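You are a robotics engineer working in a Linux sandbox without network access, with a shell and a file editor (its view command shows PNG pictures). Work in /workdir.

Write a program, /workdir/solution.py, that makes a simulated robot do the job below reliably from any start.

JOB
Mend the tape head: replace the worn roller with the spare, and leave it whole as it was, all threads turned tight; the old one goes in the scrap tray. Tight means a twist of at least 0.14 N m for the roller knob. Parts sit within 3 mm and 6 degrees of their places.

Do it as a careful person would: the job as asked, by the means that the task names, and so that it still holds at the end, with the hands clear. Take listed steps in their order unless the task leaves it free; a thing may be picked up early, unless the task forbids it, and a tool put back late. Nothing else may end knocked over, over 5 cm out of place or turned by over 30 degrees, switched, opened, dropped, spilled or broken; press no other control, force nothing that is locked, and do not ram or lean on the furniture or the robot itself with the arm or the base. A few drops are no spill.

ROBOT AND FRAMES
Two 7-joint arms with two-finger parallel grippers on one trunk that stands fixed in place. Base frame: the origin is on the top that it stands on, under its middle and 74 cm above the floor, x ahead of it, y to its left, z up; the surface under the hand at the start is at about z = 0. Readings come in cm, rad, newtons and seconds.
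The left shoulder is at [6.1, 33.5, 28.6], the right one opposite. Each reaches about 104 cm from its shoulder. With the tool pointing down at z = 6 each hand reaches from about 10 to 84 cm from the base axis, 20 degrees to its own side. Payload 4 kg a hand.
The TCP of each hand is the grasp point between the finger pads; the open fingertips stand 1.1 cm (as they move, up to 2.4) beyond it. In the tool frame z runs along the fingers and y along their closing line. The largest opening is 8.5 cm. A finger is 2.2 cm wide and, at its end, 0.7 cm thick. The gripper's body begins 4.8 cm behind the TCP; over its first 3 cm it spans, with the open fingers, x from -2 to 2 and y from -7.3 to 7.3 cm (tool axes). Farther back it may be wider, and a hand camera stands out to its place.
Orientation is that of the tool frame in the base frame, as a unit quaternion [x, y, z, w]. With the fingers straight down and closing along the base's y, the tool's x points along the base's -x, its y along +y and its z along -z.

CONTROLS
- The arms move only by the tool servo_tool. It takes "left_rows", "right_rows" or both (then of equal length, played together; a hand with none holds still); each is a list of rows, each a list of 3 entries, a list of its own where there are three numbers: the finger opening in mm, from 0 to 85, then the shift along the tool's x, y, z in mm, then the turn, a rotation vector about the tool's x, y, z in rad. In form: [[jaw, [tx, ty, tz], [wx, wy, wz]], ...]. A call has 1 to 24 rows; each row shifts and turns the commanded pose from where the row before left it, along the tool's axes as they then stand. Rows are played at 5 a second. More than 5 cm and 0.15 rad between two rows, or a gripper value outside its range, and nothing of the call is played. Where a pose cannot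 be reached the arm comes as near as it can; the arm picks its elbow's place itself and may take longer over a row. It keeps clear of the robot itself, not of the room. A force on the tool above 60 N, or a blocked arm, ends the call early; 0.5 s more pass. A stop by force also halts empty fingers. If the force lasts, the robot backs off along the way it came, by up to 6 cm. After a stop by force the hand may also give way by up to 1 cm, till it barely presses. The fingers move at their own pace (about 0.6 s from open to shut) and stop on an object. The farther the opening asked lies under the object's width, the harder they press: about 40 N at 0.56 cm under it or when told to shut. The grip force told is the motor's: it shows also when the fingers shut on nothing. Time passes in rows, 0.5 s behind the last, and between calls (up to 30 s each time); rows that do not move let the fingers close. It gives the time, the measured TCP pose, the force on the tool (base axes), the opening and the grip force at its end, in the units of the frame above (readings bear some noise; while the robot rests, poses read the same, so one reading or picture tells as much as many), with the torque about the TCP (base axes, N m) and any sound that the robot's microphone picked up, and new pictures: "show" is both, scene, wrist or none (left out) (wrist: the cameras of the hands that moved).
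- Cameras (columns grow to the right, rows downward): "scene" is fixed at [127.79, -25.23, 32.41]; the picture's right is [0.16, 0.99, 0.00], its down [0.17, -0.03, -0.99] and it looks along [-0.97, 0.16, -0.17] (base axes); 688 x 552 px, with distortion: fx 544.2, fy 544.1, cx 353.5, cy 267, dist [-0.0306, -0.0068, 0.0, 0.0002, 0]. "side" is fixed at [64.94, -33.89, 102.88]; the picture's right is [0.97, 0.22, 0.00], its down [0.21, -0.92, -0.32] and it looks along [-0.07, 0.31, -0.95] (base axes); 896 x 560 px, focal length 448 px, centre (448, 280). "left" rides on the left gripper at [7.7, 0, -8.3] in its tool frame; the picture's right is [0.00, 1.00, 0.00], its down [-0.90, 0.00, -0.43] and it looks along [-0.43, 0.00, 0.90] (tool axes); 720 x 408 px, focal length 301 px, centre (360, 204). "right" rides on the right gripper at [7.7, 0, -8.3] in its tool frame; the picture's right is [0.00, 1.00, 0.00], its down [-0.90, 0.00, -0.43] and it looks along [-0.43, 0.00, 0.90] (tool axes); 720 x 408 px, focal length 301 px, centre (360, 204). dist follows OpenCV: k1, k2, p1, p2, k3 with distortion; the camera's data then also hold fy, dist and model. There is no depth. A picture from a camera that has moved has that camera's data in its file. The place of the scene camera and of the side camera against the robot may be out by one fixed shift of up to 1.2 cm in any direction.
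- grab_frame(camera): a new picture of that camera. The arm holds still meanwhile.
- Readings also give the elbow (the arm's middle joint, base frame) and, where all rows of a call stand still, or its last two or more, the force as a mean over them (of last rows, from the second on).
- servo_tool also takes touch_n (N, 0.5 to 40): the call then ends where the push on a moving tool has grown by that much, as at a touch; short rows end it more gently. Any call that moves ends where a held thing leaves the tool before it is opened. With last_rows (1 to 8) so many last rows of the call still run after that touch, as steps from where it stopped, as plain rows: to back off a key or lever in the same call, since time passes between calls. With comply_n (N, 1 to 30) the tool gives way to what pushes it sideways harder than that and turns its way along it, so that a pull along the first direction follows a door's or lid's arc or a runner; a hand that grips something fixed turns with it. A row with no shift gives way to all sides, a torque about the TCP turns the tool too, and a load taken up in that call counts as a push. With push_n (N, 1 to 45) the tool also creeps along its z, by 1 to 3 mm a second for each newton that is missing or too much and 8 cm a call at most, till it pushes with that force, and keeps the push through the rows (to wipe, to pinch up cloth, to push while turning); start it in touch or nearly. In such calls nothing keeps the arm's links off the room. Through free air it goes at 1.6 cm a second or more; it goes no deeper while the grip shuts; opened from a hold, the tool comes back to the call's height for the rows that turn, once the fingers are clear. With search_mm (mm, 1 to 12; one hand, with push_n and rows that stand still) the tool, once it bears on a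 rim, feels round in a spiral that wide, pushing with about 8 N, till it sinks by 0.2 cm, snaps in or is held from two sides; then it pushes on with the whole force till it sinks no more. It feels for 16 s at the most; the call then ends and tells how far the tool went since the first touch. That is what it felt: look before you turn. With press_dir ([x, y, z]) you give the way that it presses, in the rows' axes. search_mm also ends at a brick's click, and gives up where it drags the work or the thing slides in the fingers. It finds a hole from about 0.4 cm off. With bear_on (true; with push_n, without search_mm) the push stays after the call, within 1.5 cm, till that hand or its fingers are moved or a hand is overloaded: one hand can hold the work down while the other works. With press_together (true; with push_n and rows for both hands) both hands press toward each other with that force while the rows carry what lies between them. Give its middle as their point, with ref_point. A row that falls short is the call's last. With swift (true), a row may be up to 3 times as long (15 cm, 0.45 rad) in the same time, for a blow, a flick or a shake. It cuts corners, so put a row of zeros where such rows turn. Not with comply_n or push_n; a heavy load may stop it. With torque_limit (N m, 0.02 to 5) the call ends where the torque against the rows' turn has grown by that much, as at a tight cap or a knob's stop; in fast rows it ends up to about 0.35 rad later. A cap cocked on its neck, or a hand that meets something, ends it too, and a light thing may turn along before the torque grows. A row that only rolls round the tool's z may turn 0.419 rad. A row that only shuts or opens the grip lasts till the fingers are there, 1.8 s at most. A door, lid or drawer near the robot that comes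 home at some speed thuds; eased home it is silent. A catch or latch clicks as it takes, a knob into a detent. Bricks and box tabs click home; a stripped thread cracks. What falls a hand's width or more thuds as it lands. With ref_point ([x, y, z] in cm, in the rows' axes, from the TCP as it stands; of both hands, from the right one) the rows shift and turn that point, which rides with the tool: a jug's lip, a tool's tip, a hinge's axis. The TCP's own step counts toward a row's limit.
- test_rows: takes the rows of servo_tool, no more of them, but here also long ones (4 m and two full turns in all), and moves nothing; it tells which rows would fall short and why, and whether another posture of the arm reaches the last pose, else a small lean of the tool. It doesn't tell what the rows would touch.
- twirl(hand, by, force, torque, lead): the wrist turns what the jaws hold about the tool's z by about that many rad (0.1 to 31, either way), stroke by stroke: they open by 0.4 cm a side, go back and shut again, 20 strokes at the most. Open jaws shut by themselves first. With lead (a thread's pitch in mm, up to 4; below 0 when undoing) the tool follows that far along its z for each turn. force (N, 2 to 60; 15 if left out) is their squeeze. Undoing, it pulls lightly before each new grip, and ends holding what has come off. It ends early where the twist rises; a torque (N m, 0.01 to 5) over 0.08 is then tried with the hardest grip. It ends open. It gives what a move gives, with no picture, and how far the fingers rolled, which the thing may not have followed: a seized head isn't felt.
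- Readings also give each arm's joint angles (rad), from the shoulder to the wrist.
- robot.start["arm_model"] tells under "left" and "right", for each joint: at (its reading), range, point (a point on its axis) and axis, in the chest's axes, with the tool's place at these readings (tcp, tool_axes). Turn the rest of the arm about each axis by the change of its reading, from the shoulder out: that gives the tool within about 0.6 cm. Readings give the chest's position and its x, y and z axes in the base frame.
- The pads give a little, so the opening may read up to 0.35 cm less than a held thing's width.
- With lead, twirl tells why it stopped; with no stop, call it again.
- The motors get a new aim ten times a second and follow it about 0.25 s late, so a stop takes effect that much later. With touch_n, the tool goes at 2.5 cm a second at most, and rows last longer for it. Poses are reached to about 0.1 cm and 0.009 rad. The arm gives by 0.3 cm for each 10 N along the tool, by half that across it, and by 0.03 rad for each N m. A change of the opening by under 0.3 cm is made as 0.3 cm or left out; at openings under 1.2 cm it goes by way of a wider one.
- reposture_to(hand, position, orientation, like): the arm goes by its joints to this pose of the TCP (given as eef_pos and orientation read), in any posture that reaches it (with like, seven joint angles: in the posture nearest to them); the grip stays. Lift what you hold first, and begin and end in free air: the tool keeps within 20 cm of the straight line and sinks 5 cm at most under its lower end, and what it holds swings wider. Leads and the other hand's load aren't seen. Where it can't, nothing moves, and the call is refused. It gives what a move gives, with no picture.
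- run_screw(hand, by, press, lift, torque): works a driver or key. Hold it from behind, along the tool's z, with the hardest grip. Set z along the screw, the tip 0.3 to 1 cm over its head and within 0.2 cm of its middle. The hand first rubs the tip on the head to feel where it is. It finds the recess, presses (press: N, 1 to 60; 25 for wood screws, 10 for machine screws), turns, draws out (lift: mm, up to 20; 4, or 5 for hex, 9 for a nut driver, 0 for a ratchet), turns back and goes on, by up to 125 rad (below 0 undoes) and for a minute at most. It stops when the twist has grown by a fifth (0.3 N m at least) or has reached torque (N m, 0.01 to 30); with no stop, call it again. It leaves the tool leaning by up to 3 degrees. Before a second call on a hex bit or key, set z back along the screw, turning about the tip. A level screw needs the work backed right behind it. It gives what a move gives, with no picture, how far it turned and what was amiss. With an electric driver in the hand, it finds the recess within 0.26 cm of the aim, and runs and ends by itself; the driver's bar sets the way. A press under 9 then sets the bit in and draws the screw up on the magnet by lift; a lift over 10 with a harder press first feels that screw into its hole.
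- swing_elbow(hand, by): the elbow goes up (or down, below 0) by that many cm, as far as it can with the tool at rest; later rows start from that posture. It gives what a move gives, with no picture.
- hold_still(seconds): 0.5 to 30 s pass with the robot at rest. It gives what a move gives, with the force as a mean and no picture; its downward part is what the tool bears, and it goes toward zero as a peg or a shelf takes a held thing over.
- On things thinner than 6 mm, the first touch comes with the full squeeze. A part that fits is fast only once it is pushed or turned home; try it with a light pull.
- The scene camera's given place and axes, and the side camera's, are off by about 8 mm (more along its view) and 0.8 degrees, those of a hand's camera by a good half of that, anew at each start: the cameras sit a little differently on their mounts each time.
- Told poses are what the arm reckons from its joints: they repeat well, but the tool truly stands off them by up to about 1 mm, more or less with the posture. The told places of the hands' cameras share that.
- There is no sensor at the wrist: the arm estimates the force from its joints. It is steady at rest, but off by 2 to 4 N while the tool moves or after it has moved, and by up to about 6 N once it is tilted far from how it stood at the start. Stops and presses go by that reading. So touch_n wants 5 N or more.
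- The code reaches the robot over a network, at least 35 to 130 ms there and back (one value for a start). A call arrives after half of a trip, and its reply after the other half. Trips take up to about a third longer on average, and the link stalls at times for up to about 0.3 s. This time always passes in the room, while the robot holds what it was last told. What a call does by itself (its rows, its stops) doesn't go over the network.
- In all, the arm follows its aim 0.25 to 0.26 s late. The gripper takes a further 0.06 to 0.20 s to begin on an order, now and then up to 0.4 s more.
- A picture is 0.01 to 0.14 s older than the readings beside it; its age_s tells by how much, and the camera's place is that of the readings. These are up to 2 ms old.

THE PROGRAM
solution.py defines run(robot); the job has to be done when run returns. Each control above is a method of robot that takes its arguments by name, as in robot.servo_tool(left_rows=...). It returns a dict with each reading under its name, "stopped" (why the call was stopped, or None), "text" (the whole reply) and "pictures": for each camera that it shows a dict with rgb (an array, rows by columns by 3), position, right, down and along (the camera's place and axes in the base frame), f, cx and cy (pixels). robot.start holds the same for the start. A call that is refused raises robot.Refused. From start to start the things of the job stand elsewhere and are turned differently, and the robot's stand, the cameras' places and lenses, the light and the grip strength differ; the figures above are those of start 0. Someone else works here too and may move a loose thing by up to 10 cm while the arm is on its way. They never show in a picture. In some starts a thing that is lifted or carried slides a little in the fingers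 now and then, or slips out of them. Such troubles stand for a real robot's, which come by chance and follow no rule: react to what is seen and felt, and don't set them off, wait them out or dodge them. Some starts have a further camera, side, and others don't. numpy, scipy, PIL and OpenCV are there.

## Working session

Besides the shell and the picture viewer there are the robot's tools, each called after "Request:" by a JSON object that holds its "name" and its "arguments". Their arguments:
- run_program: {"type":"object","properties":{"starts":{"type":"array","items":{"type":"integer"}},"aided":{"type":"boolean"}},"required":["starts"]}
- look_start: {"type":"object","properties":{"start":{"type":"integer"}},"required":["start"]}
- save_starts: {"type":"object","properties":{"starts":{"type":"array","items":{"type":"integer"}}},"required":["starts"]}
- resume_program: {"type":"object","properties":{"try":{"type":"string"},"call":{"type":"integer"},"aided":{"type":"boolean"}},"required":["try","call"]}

Start 0 reads:
t: 0.0
left_eef_pos: [53.93, 6.84, 28.36]
left_orientation: [0.0, 1.0, 0.0, 0.0]
left_wrist_force: [0.0, 0.0, 0.0]
left_torque: [0.0, 0.0, 0.0]
left_finger_gap: 8.51
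left_finger_force: 0.1
left_joint angles: [0.281, 0.63, -0.436, 1.103, 0.253, 1.456, 2.471]
left_elbow: [29.81, 26.8, 62.71]
right_eef_pos: [46.39, -28.34, 32.25]
right_orientation: [-0.001, 1.0, 0.0, 0.001]
right_wrist_force: [0.0, 0.0, 0.0]
right_torque: [0.0, 0.0, 0.0]
right_finger_gap: 8.51
right_finger_force: 0.2
right_joint angles: [-0.716, 0.572, -1.393, 1.51, 0.564, 1.525, 2.47]
right_elbow: [22.1, -48.4, 64.3]
chest position: [-0.01, 0.0, 28.59]
chest axes: [[1.0, 0.0, 0.0], [0.0, 1.0, 0.0], [0.0, 0.0, 1.0]]
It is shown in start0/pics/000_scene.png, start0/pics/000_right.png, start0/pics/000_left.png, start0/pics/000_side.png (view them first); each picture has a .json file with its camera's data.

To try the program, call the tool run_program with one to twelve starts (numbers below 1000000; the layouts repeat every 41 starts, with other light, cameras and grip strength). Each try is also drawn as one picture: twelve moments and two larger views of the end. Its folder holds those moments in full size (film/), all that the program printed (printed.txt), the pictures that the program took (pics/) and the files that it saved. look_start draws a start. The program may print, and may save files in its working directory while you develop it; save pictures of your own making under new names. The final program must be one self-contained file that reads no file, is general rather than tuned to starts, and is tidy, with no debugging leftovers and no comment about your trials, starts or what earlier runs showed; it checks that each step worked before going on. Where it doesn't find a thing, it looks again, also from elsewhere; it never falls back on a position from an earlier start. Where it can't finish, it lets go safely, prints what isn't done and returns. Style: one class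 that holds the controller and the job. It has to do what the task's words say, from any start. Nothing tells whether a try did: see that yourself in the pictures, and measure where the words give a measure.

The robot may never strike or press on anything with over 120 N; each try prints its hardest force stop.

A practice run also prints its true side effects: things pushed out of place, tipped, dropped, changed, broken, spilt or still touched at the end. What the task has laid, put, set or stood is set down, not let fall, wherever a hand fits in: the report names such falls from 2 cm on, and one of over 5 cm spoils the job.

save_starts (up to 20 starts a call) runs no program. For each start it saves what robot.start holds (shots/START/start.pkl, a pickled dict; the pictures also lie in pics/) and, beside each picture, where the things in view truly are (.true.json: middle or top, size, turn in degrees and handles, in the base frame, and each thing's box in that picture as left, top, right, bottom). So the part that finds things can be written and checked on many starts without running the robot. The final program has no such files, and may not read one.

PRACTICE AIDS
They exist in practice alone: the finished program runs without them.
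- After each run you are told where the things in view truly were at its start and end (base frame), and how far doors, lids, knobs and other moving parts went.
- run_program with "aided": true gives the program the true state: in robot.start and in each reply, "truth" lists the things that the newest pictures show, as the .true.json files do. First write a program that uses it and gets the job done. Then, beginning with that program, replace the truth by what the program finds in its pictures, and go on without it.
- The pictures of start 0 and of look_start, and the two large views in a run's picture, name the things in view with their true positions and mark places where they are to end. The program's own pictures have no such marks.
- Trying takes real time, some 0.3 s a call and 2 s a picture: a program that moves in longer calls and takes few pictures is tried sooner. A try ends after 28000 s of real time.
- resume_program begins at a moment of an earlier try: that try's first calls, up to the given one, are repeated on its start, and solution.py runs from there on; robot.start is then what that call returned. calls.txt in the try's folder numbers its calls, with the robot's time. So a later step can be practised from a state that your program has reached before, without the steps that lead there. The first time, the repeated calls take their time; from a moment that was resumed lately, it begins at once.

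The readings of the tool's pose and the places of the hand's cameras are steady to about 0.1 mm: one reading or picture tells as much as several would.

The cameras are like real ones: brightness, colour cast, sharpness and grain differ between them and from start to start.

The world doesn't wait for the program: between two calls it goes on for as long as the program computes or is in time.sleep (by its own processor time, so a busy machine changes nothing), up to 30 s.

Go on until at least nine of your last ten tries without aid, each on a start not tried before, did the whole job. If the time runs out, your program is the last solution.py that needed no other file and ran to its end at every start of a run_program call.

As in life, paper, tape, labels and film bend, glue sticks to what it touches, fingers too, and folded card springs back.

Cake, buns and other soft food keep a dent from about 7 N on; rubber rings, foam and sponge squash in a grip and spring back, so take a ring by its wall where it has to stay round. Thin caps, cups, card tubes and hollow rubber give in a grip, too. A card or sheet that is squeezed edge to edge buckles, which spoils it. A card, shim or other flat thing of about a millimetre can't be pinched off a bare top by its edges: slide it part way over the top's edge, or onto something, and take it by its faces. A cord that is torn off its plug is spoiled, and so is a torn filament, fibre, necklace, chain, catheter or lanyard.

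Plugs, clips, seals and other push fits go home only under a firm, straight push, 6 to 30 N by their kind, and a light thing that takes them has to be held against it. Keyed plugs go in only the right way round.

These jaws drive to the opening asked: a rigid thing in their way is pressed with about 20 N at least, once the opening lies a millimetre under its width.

```bash
cd /workdir && ls -laR . | head -50 && cat start0/pics/*.json | head -150; nproc; free -g; python3 -c "import cv2, scipy, numpy; print(cv2.__version__, scipy.__version__, numpy.__version__)"; python3 --version; pip list 2>/dev/null
```

```text
.:
total 16
drwxr-xr-x  4 agent agent 4096 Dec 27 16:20 .
drwxr-xr-x 22 root  root  4096 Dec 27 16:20 ..
drwxr-xr-x  2 agent agent 4096 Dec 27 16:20 pics
drwxr-xr-x  3 agent agent 4096 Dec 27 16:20 start0

./pics:
total 8
drwxr-xr-x 2 agent agent 4096 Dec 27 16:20 .
drwxr-xr-x 4 agent agent 4096 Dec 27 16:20 ..

./start0:
total 12
drwxr-xr-x 3 agent agent 4096 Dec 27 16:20 .
drwxr-xr-x 4 agent agent 4096 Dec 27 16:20 ..
drwxr-xr-x 2 agent agent 4096 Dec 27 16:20 pics

./start0/pics:
total 1856
drwxr-xr-x 2 agent agent   4096 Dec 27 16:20 .
drwxr-xr-x 3 agent agent   4096 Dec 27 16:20 ..
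-rw-r--r-- 1 agent agent    193 Jan  1  1970 000_left.json
-rw-r--r-- 1 agent agent 401655 Jan  1  1970 000_left.png
-rw-r--r-- 1 agent agent    192 Jan  1  1970 000_right.json
-rw-r--r-- 1 agent agent 349879 Jan  1  1970 000_right.png
-rw-r--r-- 1 agent agent    270 Jan  1  1970 000_scene.json
-rw-r--r-- 1 agent agent 555237 Jan  1  1970 000_scene.png
-rw-r--r-- 1 agent agent    195 Jan  1  1970 000_side.json
-rw-r--r-- 1 agent agent 557241 Jan  1  1970 000_side.png
{"position": [46.21, 6.92, 36.65], "right": [-0.0014, 1.0, -0.0007], "down": [0.9022, 0.0015, 0.4315], "along": [0.4315, -0.0001, -0.9022], "f": 300.8, "cx": 360.0, "cy": 204.0, "age_s": 0.053}{"position": [38.7, -28.28, 40.51], "right": [-0.0027, 1.0, 0.0013], "down": [0.9019, 0.0018, 0.4319], "along": [0.4319, 0.0023, -0.9019], "f": 300.8, "cx": 360.0, "cy": 204.0, "age_s": 0.046}{"position": [127.79, -25.23, 32.41], "right": [0.1642, 0.9864, 0.0], "down": [0.1677, -0.0279, -0.9854], "along": [-0.9721, 0.1618, -0.17], "f": 544.2, "cx": 353.5, "cy": 267.0, "fy": 544.1, "dist": [-0.0306, -0.0068, 0.0, 0.0002, 0], "model": "radial", "age_s": 0.036}{"position": [64.94, -33.89, 102.88], "right": [0.9747, 0.2233, 0.0], "down": [0.2114, -0.9227, -0.3224], "along": [-0.072, 0.3143, -0.9466], "f": 448.4, "cx": 448.0, "cy": 280.0, "age_s": 0.022}2
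               total        used        free      shared  buff/cache   available
Mem:               3           0           3           0           0           3
Swap:              0           0           0
4.12.0 1.16.1 2.3.5
Python 3.13.15
```

View /workdir/start0/pics/000_scene.png

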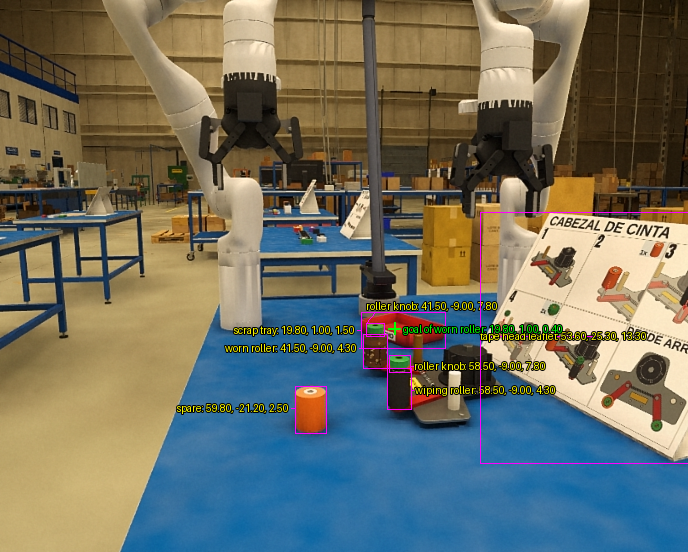

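View /workdir/start0/pics/000_side.png

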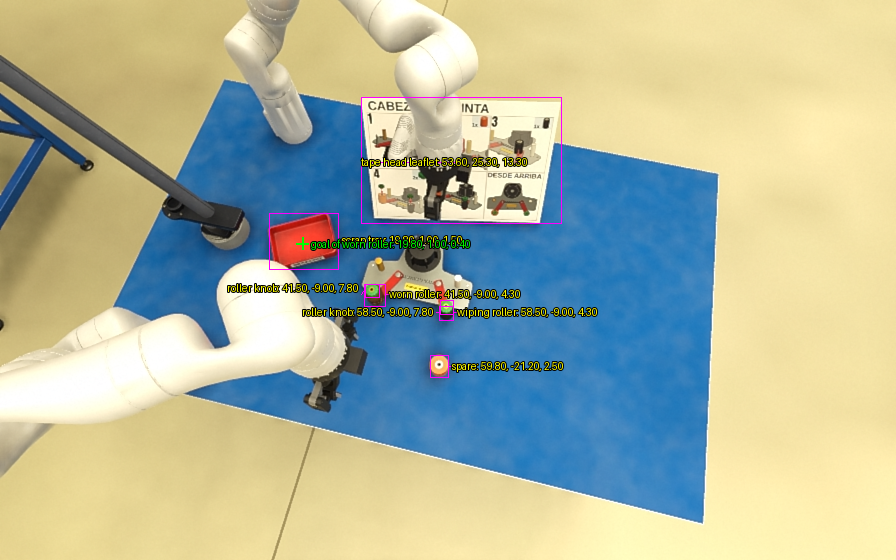

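View /workdir/start0/pics/000_left.png

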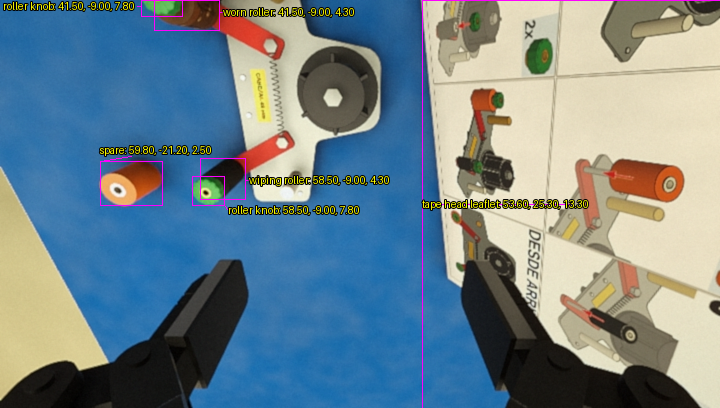

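View /workdir/start0/pics/000_right.png

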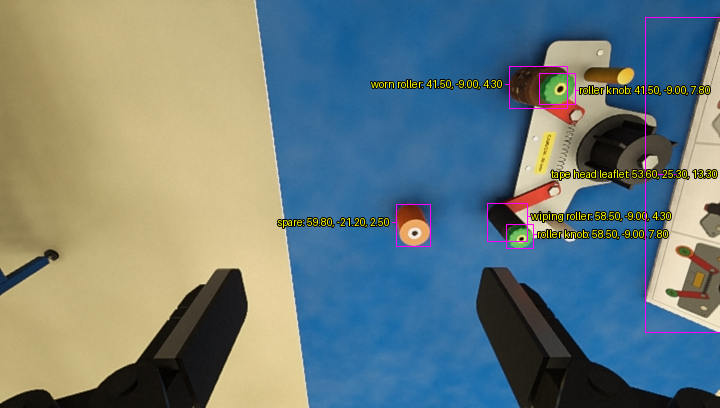

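Request:
{"name": "save_starts", "arguments": {"starts": [0,1,2,3,4,5,6,7,8,9,10,11,12,13,14,15,16,17,18,19]}}

```text
shots/0: start.pkl, pics/000_scene.true.json, pics/000_right.true.json, pics/000_left.true.json, pics/000_side.true.json
shots/1: start.pkl, pics/000_scene.true.json, pics/000_right.true.json, pics/000_left.true.json, pics/000_side.true.json
shots/2: start.pkl, pics/000_scene.true.json, pics/000_right.true.json, pics/000_left.true.json, pics/000_side.true.json
shots/3: start.pkl, pics/000_scene.true.json, pics/000_right.true.json, pics/000_left.true.json, pics/000_side.true.json
shots/4: start.pkl, pics/000_scene.true.json, pics/000_right.true.json, pics/000_left.true.json, pics/000_side.true.json
shots/5: start.pkl, pics/000_scene.true.json, pics/000_right.true.json, pics/000_left.true.json, pics/000_side.true.json
shots/6: start.pkl, pics/000_scene.true.json, pics/000_right.true.json, pics/000_left.true.json, pics/000_side.true.json
shots/7: start.pkl, pics/000_scene.true.json, pics/000_right.true.json, pics/000_left.true.json, pics/000_side.true.json
shots/8: start.pkl, pics/000_scene.true.json, pics/000_right.true.json, pics/000_left.true.json, pics/000_side.true.json
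shots/9: start.pkl, pics/000_scene.true.json, pics/000_right.true.json, pics/000_left.true.json, pics/000_side.true.json
shots/10: start.pkl, pics/000_scene.true.json, pics/000_right.true.json, pics/000_left.true.json, pics/000_side.true.json
shots/11: start.pkl, pics/000_scene.true.json, pics/000_right.true.json, pics/000_left.true.json, pics/000_side.true.json
shots/12: start.pkl, pics/000_scene.true.json, pics/000_right.true.json, pics/000_left.true.json, pics/000_side.true.json
shots/13: start.pkl, pics/000_scene.true.json, pics/000_right.true.json, pics/000_left.true.json, pics/000_side.true.json
shots/14: start.pkl, pics/000_scene.true.json, pics/000_right.true.json, pics/000_left.true.json, pics/000_side.true.json
shots/15: start.pkl, pics/000_scene.true.json, pics/000_right.true.json, pics/000_left.true.json, pics/000_side.true.json
shots/16: start.pkl, pics/000_scene.true.json, pics/000_right.true.json, pics/000_left.true.json, pics/000_side.true.json
shots/17: start.pkl, pics/000_scene.true.json, pics/000_right.true.json, pics/000_left.true.json, pics/000_side.true.json
shots/18: start.pkl, pics/000_scene.true.json, pics/000_right.true.json, pics/000_left.true.json, pics/000_side.true.json
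shots/19: start.pkl, pics/000_scene.true.json, pics/000_right.true.json, pics/000_left.true.json, pics/000_side.true.json
```

Request:
{"name": "save_starts", "arguments": {"starts": [20,21,22,23,24,25,26,27,28,29,30,31,32,33,34,35,36,37,38,39]}}

```text
shots/20: start.pkl, pics/000_scene.true.json, pics/000_right.true.json, pics/000_left.true.json, pics/000_side.true.json
shots/21: start.pkl, pics/000_scene.true.json, pics/000_right.true.json, pics/000_left.true.json, pics/000_side.true.json
shots/22: start.pkl, pics/000_scene.true.json, pics/000_right.true.json, pics/000_left.true.json, pics/000_side.true.json
shots/23: start.pkl, pics/000_scene.true.json, pics/000_right.true.json, pics/000_left.true.json, pics/000_side.true.json
shots/24: start.pkl, pics/000_scene.true.json, pics/000_right.true.json, pics/000_left.true.json, pics/000_side.true.json
shots/25: start.pkl, pics/000_scene.true.json, pics/000_right.true.json, pics/000_left.true.json, pics/000_side.true.json
shots/26: start.pkl, pics/000_scene.true.json, pics/000_right.true.json, pics/000_left.true.json, pics/000_side.true.json
shots/27: start.pkl, pics/000_scene.true.json, pics/000_right.true.json, pics/000_left.true.json, pics/000_side.true.json
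shots/28: start.pkl, pics/000_scene.true.json, pics/000_right.true.json, pics/000_left.true.json, pics/000_side.true.json
shots/29: start.pkl, pics/000_scene.true.json, pics/000_right.true.json, pics/000_left.true.json, pics/000_side.true.json
shots/30: start.pkl, pics/000_scene.true.json, pics/000_right.true.json, pics/000_left.true.json, pics/000_side.true.json
shots/31: start.pkl, pics/000_scene.true.json, pics/000_right.true.json, pics/000_left.true.json, pics/000_side.true.json
shots/32: start.pkl, pics/000_scene.true.json, pics/000_right.true.json, pics/000_left.true.json, pics/000_side.true.json
shots/33: start.pkl, pics/000_scene.true.json, pics/000_right.true.json, pics/000_left.true.json, pics/000_side.true.json
shots/34: start.pkl, pics/000_scene.true.json, pics/000_right.true.json, pics/000_left.true.json, pics/000_side.true.json
shots/35: start.pkl, pics/000_scene.true.json, pics/000_right.true.json, pics/000_left.true.json, pics/000_side.true.json
shots/36: start.pkl, pics/000_scene.true.json, pics/000_right.true.json, pics/000_left.true.json, pics/000_side.true.json
shots/37: start.pkl, pics/000_scene.true.json, pics/000_right.true.json, pics/000_left.true.json, pics/000_side.true.json
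shots/38: start.pkl, pics/000_scene.true.json, pics/000_right.true.json, pics/000_left.true.json, pics/000_side.true.json
shots/39: start.pkl, pics/000_scene.true.json, pics/000_right.true.json, pics/000_left.true.json, pics/000_side.true.json
```

```bash
cd /workdir && ls shots/0 shots/0/pics && cat shots/0/pics/000_scene.true.json && python3 -c "
import pickle
s=pickle.load(open('shots/0/start.pkl','rb'))
for k,v in s.items():
    if k=='pictures':
        for c,p in v.items():
            print(c,{kk:(vv if kk!='rgb' else vv.shape) for kk,vv in p.items()})
    else: print(k,repr(v))
"
```

```text
shots/0:
pics
start.pkl

shots/0/pics:
000_left.json
000_left.png
000_left.true.json
000_right.json
000_right.png
000_right.true.json
000_scene.json
000_scene.png
000_scene.true.json
000_side.json
000_side.png
000_side.true.json
{"time_s": 0.0, "things": [{"name": "spare", "centre": [59.8, -21.2, 2.5], "size": [4.0, 4.0, 5.0], "yaw": 30.0, "tilt": 0, "foot_top_z": [0.0, 5.0], "box": [295, 386, 326, 433]}, {"name": "wiping roller", "centre": [58.5, -9.0, 4.3], "size": [3.2, 3.2, 5.0], "yaw": 0.0, "tilt": 0, "foot_top_z": [1.8, 6.8], "box": [387, 368, 411, 409]}, {"name": "roller knob", "centre": [41.5, -9.0, 7.8], "size": [2.9, 2.9, 1.7], "yaw": 0.0, "tilt": 0, "foot_top_z": [6.9, 8.6], "box": [366, 323, 384, 336]}, {"name": "roller knob", "centre": [58.5, -9.0, 7.8], "size": [2.9, 2.9, 1.7], "yaw": 0.0, "tilt": 0, "foot_top_z": [6.9, 8.6], "box": [389, 355, 410, 372]}, {"name": "worn roller", "centre": [41.5, -9.0, 4.3], "size": [4.0, 4.0, 5.0], "yaw": 0.0, "tilt": 0, "foot_top_z": [1.8, 6.8], "box": [363, 334, 387, 368]}, {"name": "scrap tray", "top": [19.8, 1.0, 0.4], "size": [14.4, 10.4], "yaw": 29.0}, {"name": "tape head leaflet", "centre": [53.6, 25.3, 13.3], "size": [42.0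, 19.3, 26.5], "yaw": 11.0, "tilt": 0, "foot_top_z": [0.0, 26.5], "box": [480, 212, 717, 463]}, {"name": "scrap tray", "centre": [19.8, 1.0, 1.5], "size": [15.0, 11.0, 3.0], "yaw": 29.0, "tilt": 0, "foot_top_z": [0.0, 3.0], "box": [361, 312, 445, 348]}]}stopped None
text 't: 0.0\nleft_eef_pos: [53.93, 6.84, 28.36]\nleft_orientation: [0.0, 1.0, 0.0, 0.0]\nleft_wrist_force: [0.0, 0.0, 0.0]\nleft_torque: [0.0, 0.0, 0.0]\nleft_finger_gap: 8.51\nleft_finger_force: 0.1\nleft_joint angles: [0.281, 0.63, -0.436, 1.103, 0.253, 1.456, 2.471]\nleft_elbow: [29.81, 26.8, 62.71]\nright_eef_pos: [46.39, -28.34, 32.25]\nright_orientation: [-0.001, 1.0, 0.0, 0.001]\nright_wrist_force: [0.0, 0.0, 0.0]\nright_torque: [0.0, 0.0, 0.0]\nright_finger_gap: 8.51\nright_finger_force: 0.2\nright_joint angles: [-0.716, 0.572, -1.393, 1.51, 0.564, 1.525, 2.47]\nright_elbow: [22.1, -48.4, 64.3]\nchest position: [-0.01, 0.0, 28.59]\nchest axes: [[1.0, 0.0, 0.0], [0.0, 1.0, 0.0], [0.0, 0.0, 1.0]]'
t 0.0
left_eef_pos [53.93, 6.84, 28.36]
left_orientation [0.0, 1.0, 0.0, 0.0]
left_wrist_force [0.0, 0.0, 0.0]
left_torque [0.0, 0.0, 0.0]
left_finger_gap 8.51
left_finger_force 0.1
left_joint angles [0.281, 0.63, -0.436, 1.103, 0.253, 1.456, 2.471]
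left_elbow [29.81, 26.8, 62.71]
right_eef_pos [46.39, -28.34, 32.25]
right_orientation [-0.001, 1.0, 0.0, 0.001]
right_wrist_force [0.0, 0.0, 0.0]
right_torque [0.0, 0.0, 0.0]
right_finger_gap 8.51
right_finger_force 0.2
right_joint angles [-0.716, 0.572, -1.393, 1.51, 0.564, 1.525, 2.47]
right_elbow [22.1, -48.4, 64.3]
chest position [-0.01, 0.0, 28.59]
chest axes [[1.0, 0.0, 0.0], [0.0, 1.0, 0.0], [0.0, 0.0, 1.0]]
scene {'position': array([127.79, -25.23,  32.41]), 'right': array([0.1642, 0.9864, 0.    ]), 'down': array([ 0.1677, -0.0279, -0.9854]), 'along': array([-0.9721,  0.1618, -0.17  ]), 'f': 544.2, 'cx': 353.5, 'cy': 267.0, 'fy': 544.1, 'dist': array([-0.0306, -0.0068,  0.    ,  0.0002,  0.    ]), 'model': 'radial', 'age_s': 0.036, 'rgb': (552, 688, 3)}
right {'position': array([ 38.7 , -28.28,  40.51]), 'right': array([-0.0027,  1.    ,  0.0013]), 'down': array([0.9019, 0.0018, 0.4319]), 'along': array([ 0.4319,  0.0023, -0.9019]), 'f': 300.8, 'cx': 360.0, 'cy': 204.0, 'age_s': 0.046, 'rgb': (408, 720, 3)}
left {'position': array([46.21,  6.92, 36.65]), 'right': array([-1.4e-03,  1.0e+00, -7.0e-04]), 'down': array([0.9022, 0.0015, 0.4315]), 'along': array([ 4.315e-01, -1.000e-04, -9.022e-01]), 'f': 300.8, 'cx': 360.0, 'cy': 204.0, 'age_s': 0.053, 'rgb': (408, 720, 3)}
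side {'position': array([ 64.94, -33.89, 102.88]), 'right': array([0.9747, 0.2233, 0.    ]), 'down': array([ 0.2114, -0.9227, -0.3224]), 'along': array([-0.072 ,  0.3143, -0.9466]), 'f': 448.4, 'cx': 448.0, 'cy': 280.0, 'age_s': 0.022, 'rgb': (560, 896, 3)}
arm_model {'left': {'at': [0.2803, 0.63076, -0.43546, 1.10357, 0.2529, 1.45578, 2.47191], 'range': [[-3.05433, 3.05433], [-2.19911, 2.19911], [-3.05433, 3.05433], [0.03491, 2.53073], [-3.05433, 3.05433], [-2.04204, 2.04204], [-3.05433, 3.05433]], 'point': [[6.0, 33.0, -12.83], [6.15, 33.52, 0.0], [18.25, 30.7, 16.99], [29.8, 26.77, 34.14], [45.68, 13.43, 31.93], [53.92, 6.88, 30.73], [53.92, 6.86, 13.98]], 'axis': [[0.0, 0.0, -1.0], [0.2767, 0.961, 0.0], [0.5667, -0.1632, 0.8076], [0.5783, 0.777, -0.2488], [0.7793, -0.6163, -0.1136], [0.6203, 0.7844, -0.0002], [0.0007, -0.0009, -1.0]], 'slides': [False, False, False, False, False, False, False], 'tcp': [53.93, 6.84, -0.22], 'tool_axes': [[-1.0, -0.0005, -0.0007], [-0.0005, 1.0, -0.0009], [0.0007, -0.0009, -1.0]]}, 'right': {'at': [-0.71471, 0.57282, -1.39207, 1.50971, 0.56322, 1.52472, 2.47051], 'range': [[-3.05433, 3.05433], [-2.19911, 2.19911], [-3.05433, 3.05433], [0.03491, 2.53073], [-3.05433, 3.05433], [-2.04204, 2.04204], [-3.05433, 3.05433]], 'point': [[6.0, -33.0, -12.83], [5.65, -33.41, 0.0], [13.84, -41.36, 17.68], [22.13, -48.4, 35.71], [38.09, -35.0, 35.11], [46.36, -28.39, 34.64], [46.36, -28.37, 17.89]], 'axis': [[0.0, 0.0, 1.0], [0.6555, 0.7552, 0.0], [-0.4093, 0.3552, -0.8404], [-0.5081, 0.6763, 0.5333], [-0.7814, -0.6224, 0.0448], [-0.6231, 0.7822, -0.0001], [-0.0011, -0.0007, 1.0]], 'slides': [False, False, False, False, False, False, False], 'tcp': [46.38, -28.36, 3.69], 'tool_axes': [[-1.0, -0.0016, -0.0011], [-0.0016, 1.0, 0.0007], [0.0011, 0.0007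, -1.0]]}}
```

Request:
{"name": "save_starts", "arguments": {"starts": [40,41,42,43,44,45,46,47,48,49,50,51,52,53,54,55,56,57,58,59]}}

```text
shots/40: start.pkl, pics/000_scene.true.json, pics/000_right.true.json, pics/000_left.true.json, pics/000_side.true.json
shots/41: start.pkl, pics/000_scene.true.json, pics/000_right.true.json, pics/000_left.true.json, pics/000_side.true.json
shots/42: start.pkl, pics/000_scene.true.json, pics/000_right.true.json, pics/000_left.true.json, pics/000_side.true.json
shots/43: start.pkl, pics/000_scene.true.json, pics/000_right.true.json, pics/000_left.true.json, pics/000_side.true.json
shots/44: start.pkl, pics/000_scene.true.json, pics/000_right.true.json, pics/000_left.true.json, pics/000_side.true.json
shots/45: start.pkl, pics/000_scene.true.json, pics/000_right.true.json, pics/000_left.true.json, pics/000_side.true.json
shots/46: start.pkl, pics/000_scene.true.json, pics/000_right.true.json, pics/000_left.true.json, pics/000_side.true.json
shots/47: start.pkl, pics/000_scene.true.json, pics/000_right.true.json, pics/000_left.true.json, pics/000_side.true.json
shots/48: start.pkl, pics/000_scene.true.json, pics/000_right.true.json, pics/000_left.true.json, pics/000_side.true.json
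shots/49: start.pkl, pics/000_scene.true.json, pics/000_right.true.json, pics/000_left.true.json, pics/000_side.true.json
shots/50: start.pkl, pics/000_scene.true.json, pics/000_right.true.json, pics/000_left.true.json, pics/000_side.true.json
shots/51: start.pkl, pics/000_scene.true.json, pics/000_right.true.json, pics/000_left.true.json, pics/000_side.true.json
shots/52: start.pkl, pics/000_scene.true.json, pics/000_right.true.json, pics/000_left.true.json, pics/000_side.true.json
shots/53: start.pkl, pics/000_scene.true.json, pics/000_right.true.json, pics/000_left.true.json, pics/000_side.true.json
shots/54: start.pkl, pics/000_scene.true.json, pics/000_right.true.json, pics/000_left.true.json, pics/000_side.true.json
shots/55: start.pkl, pics/000_scene.true.json, pics/000_right.true.json, pics/000_left.true.json, pics/000_side.true.json
shots/56: start.pkl, pics/000_scene.true.json, pics/000_right.true.json, pics/000_left.true.json, pics/000_side.true.json
shots/57: start.pkl, pics/000_scene.true.json, pics/000_right.true.json, pics/000_left.true.json, pics/000_side.true.json
shots/58: start.pkl, pics/000_scene.true.json, pics/000_right.true.json, pics/000_left.true.json, pics/000_side.true.json
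shots/59: start.pkl, pics/000_scene.true.json, pics/000_right.true.json, pics/000_left.true.json, pics/000_side.true.json
```

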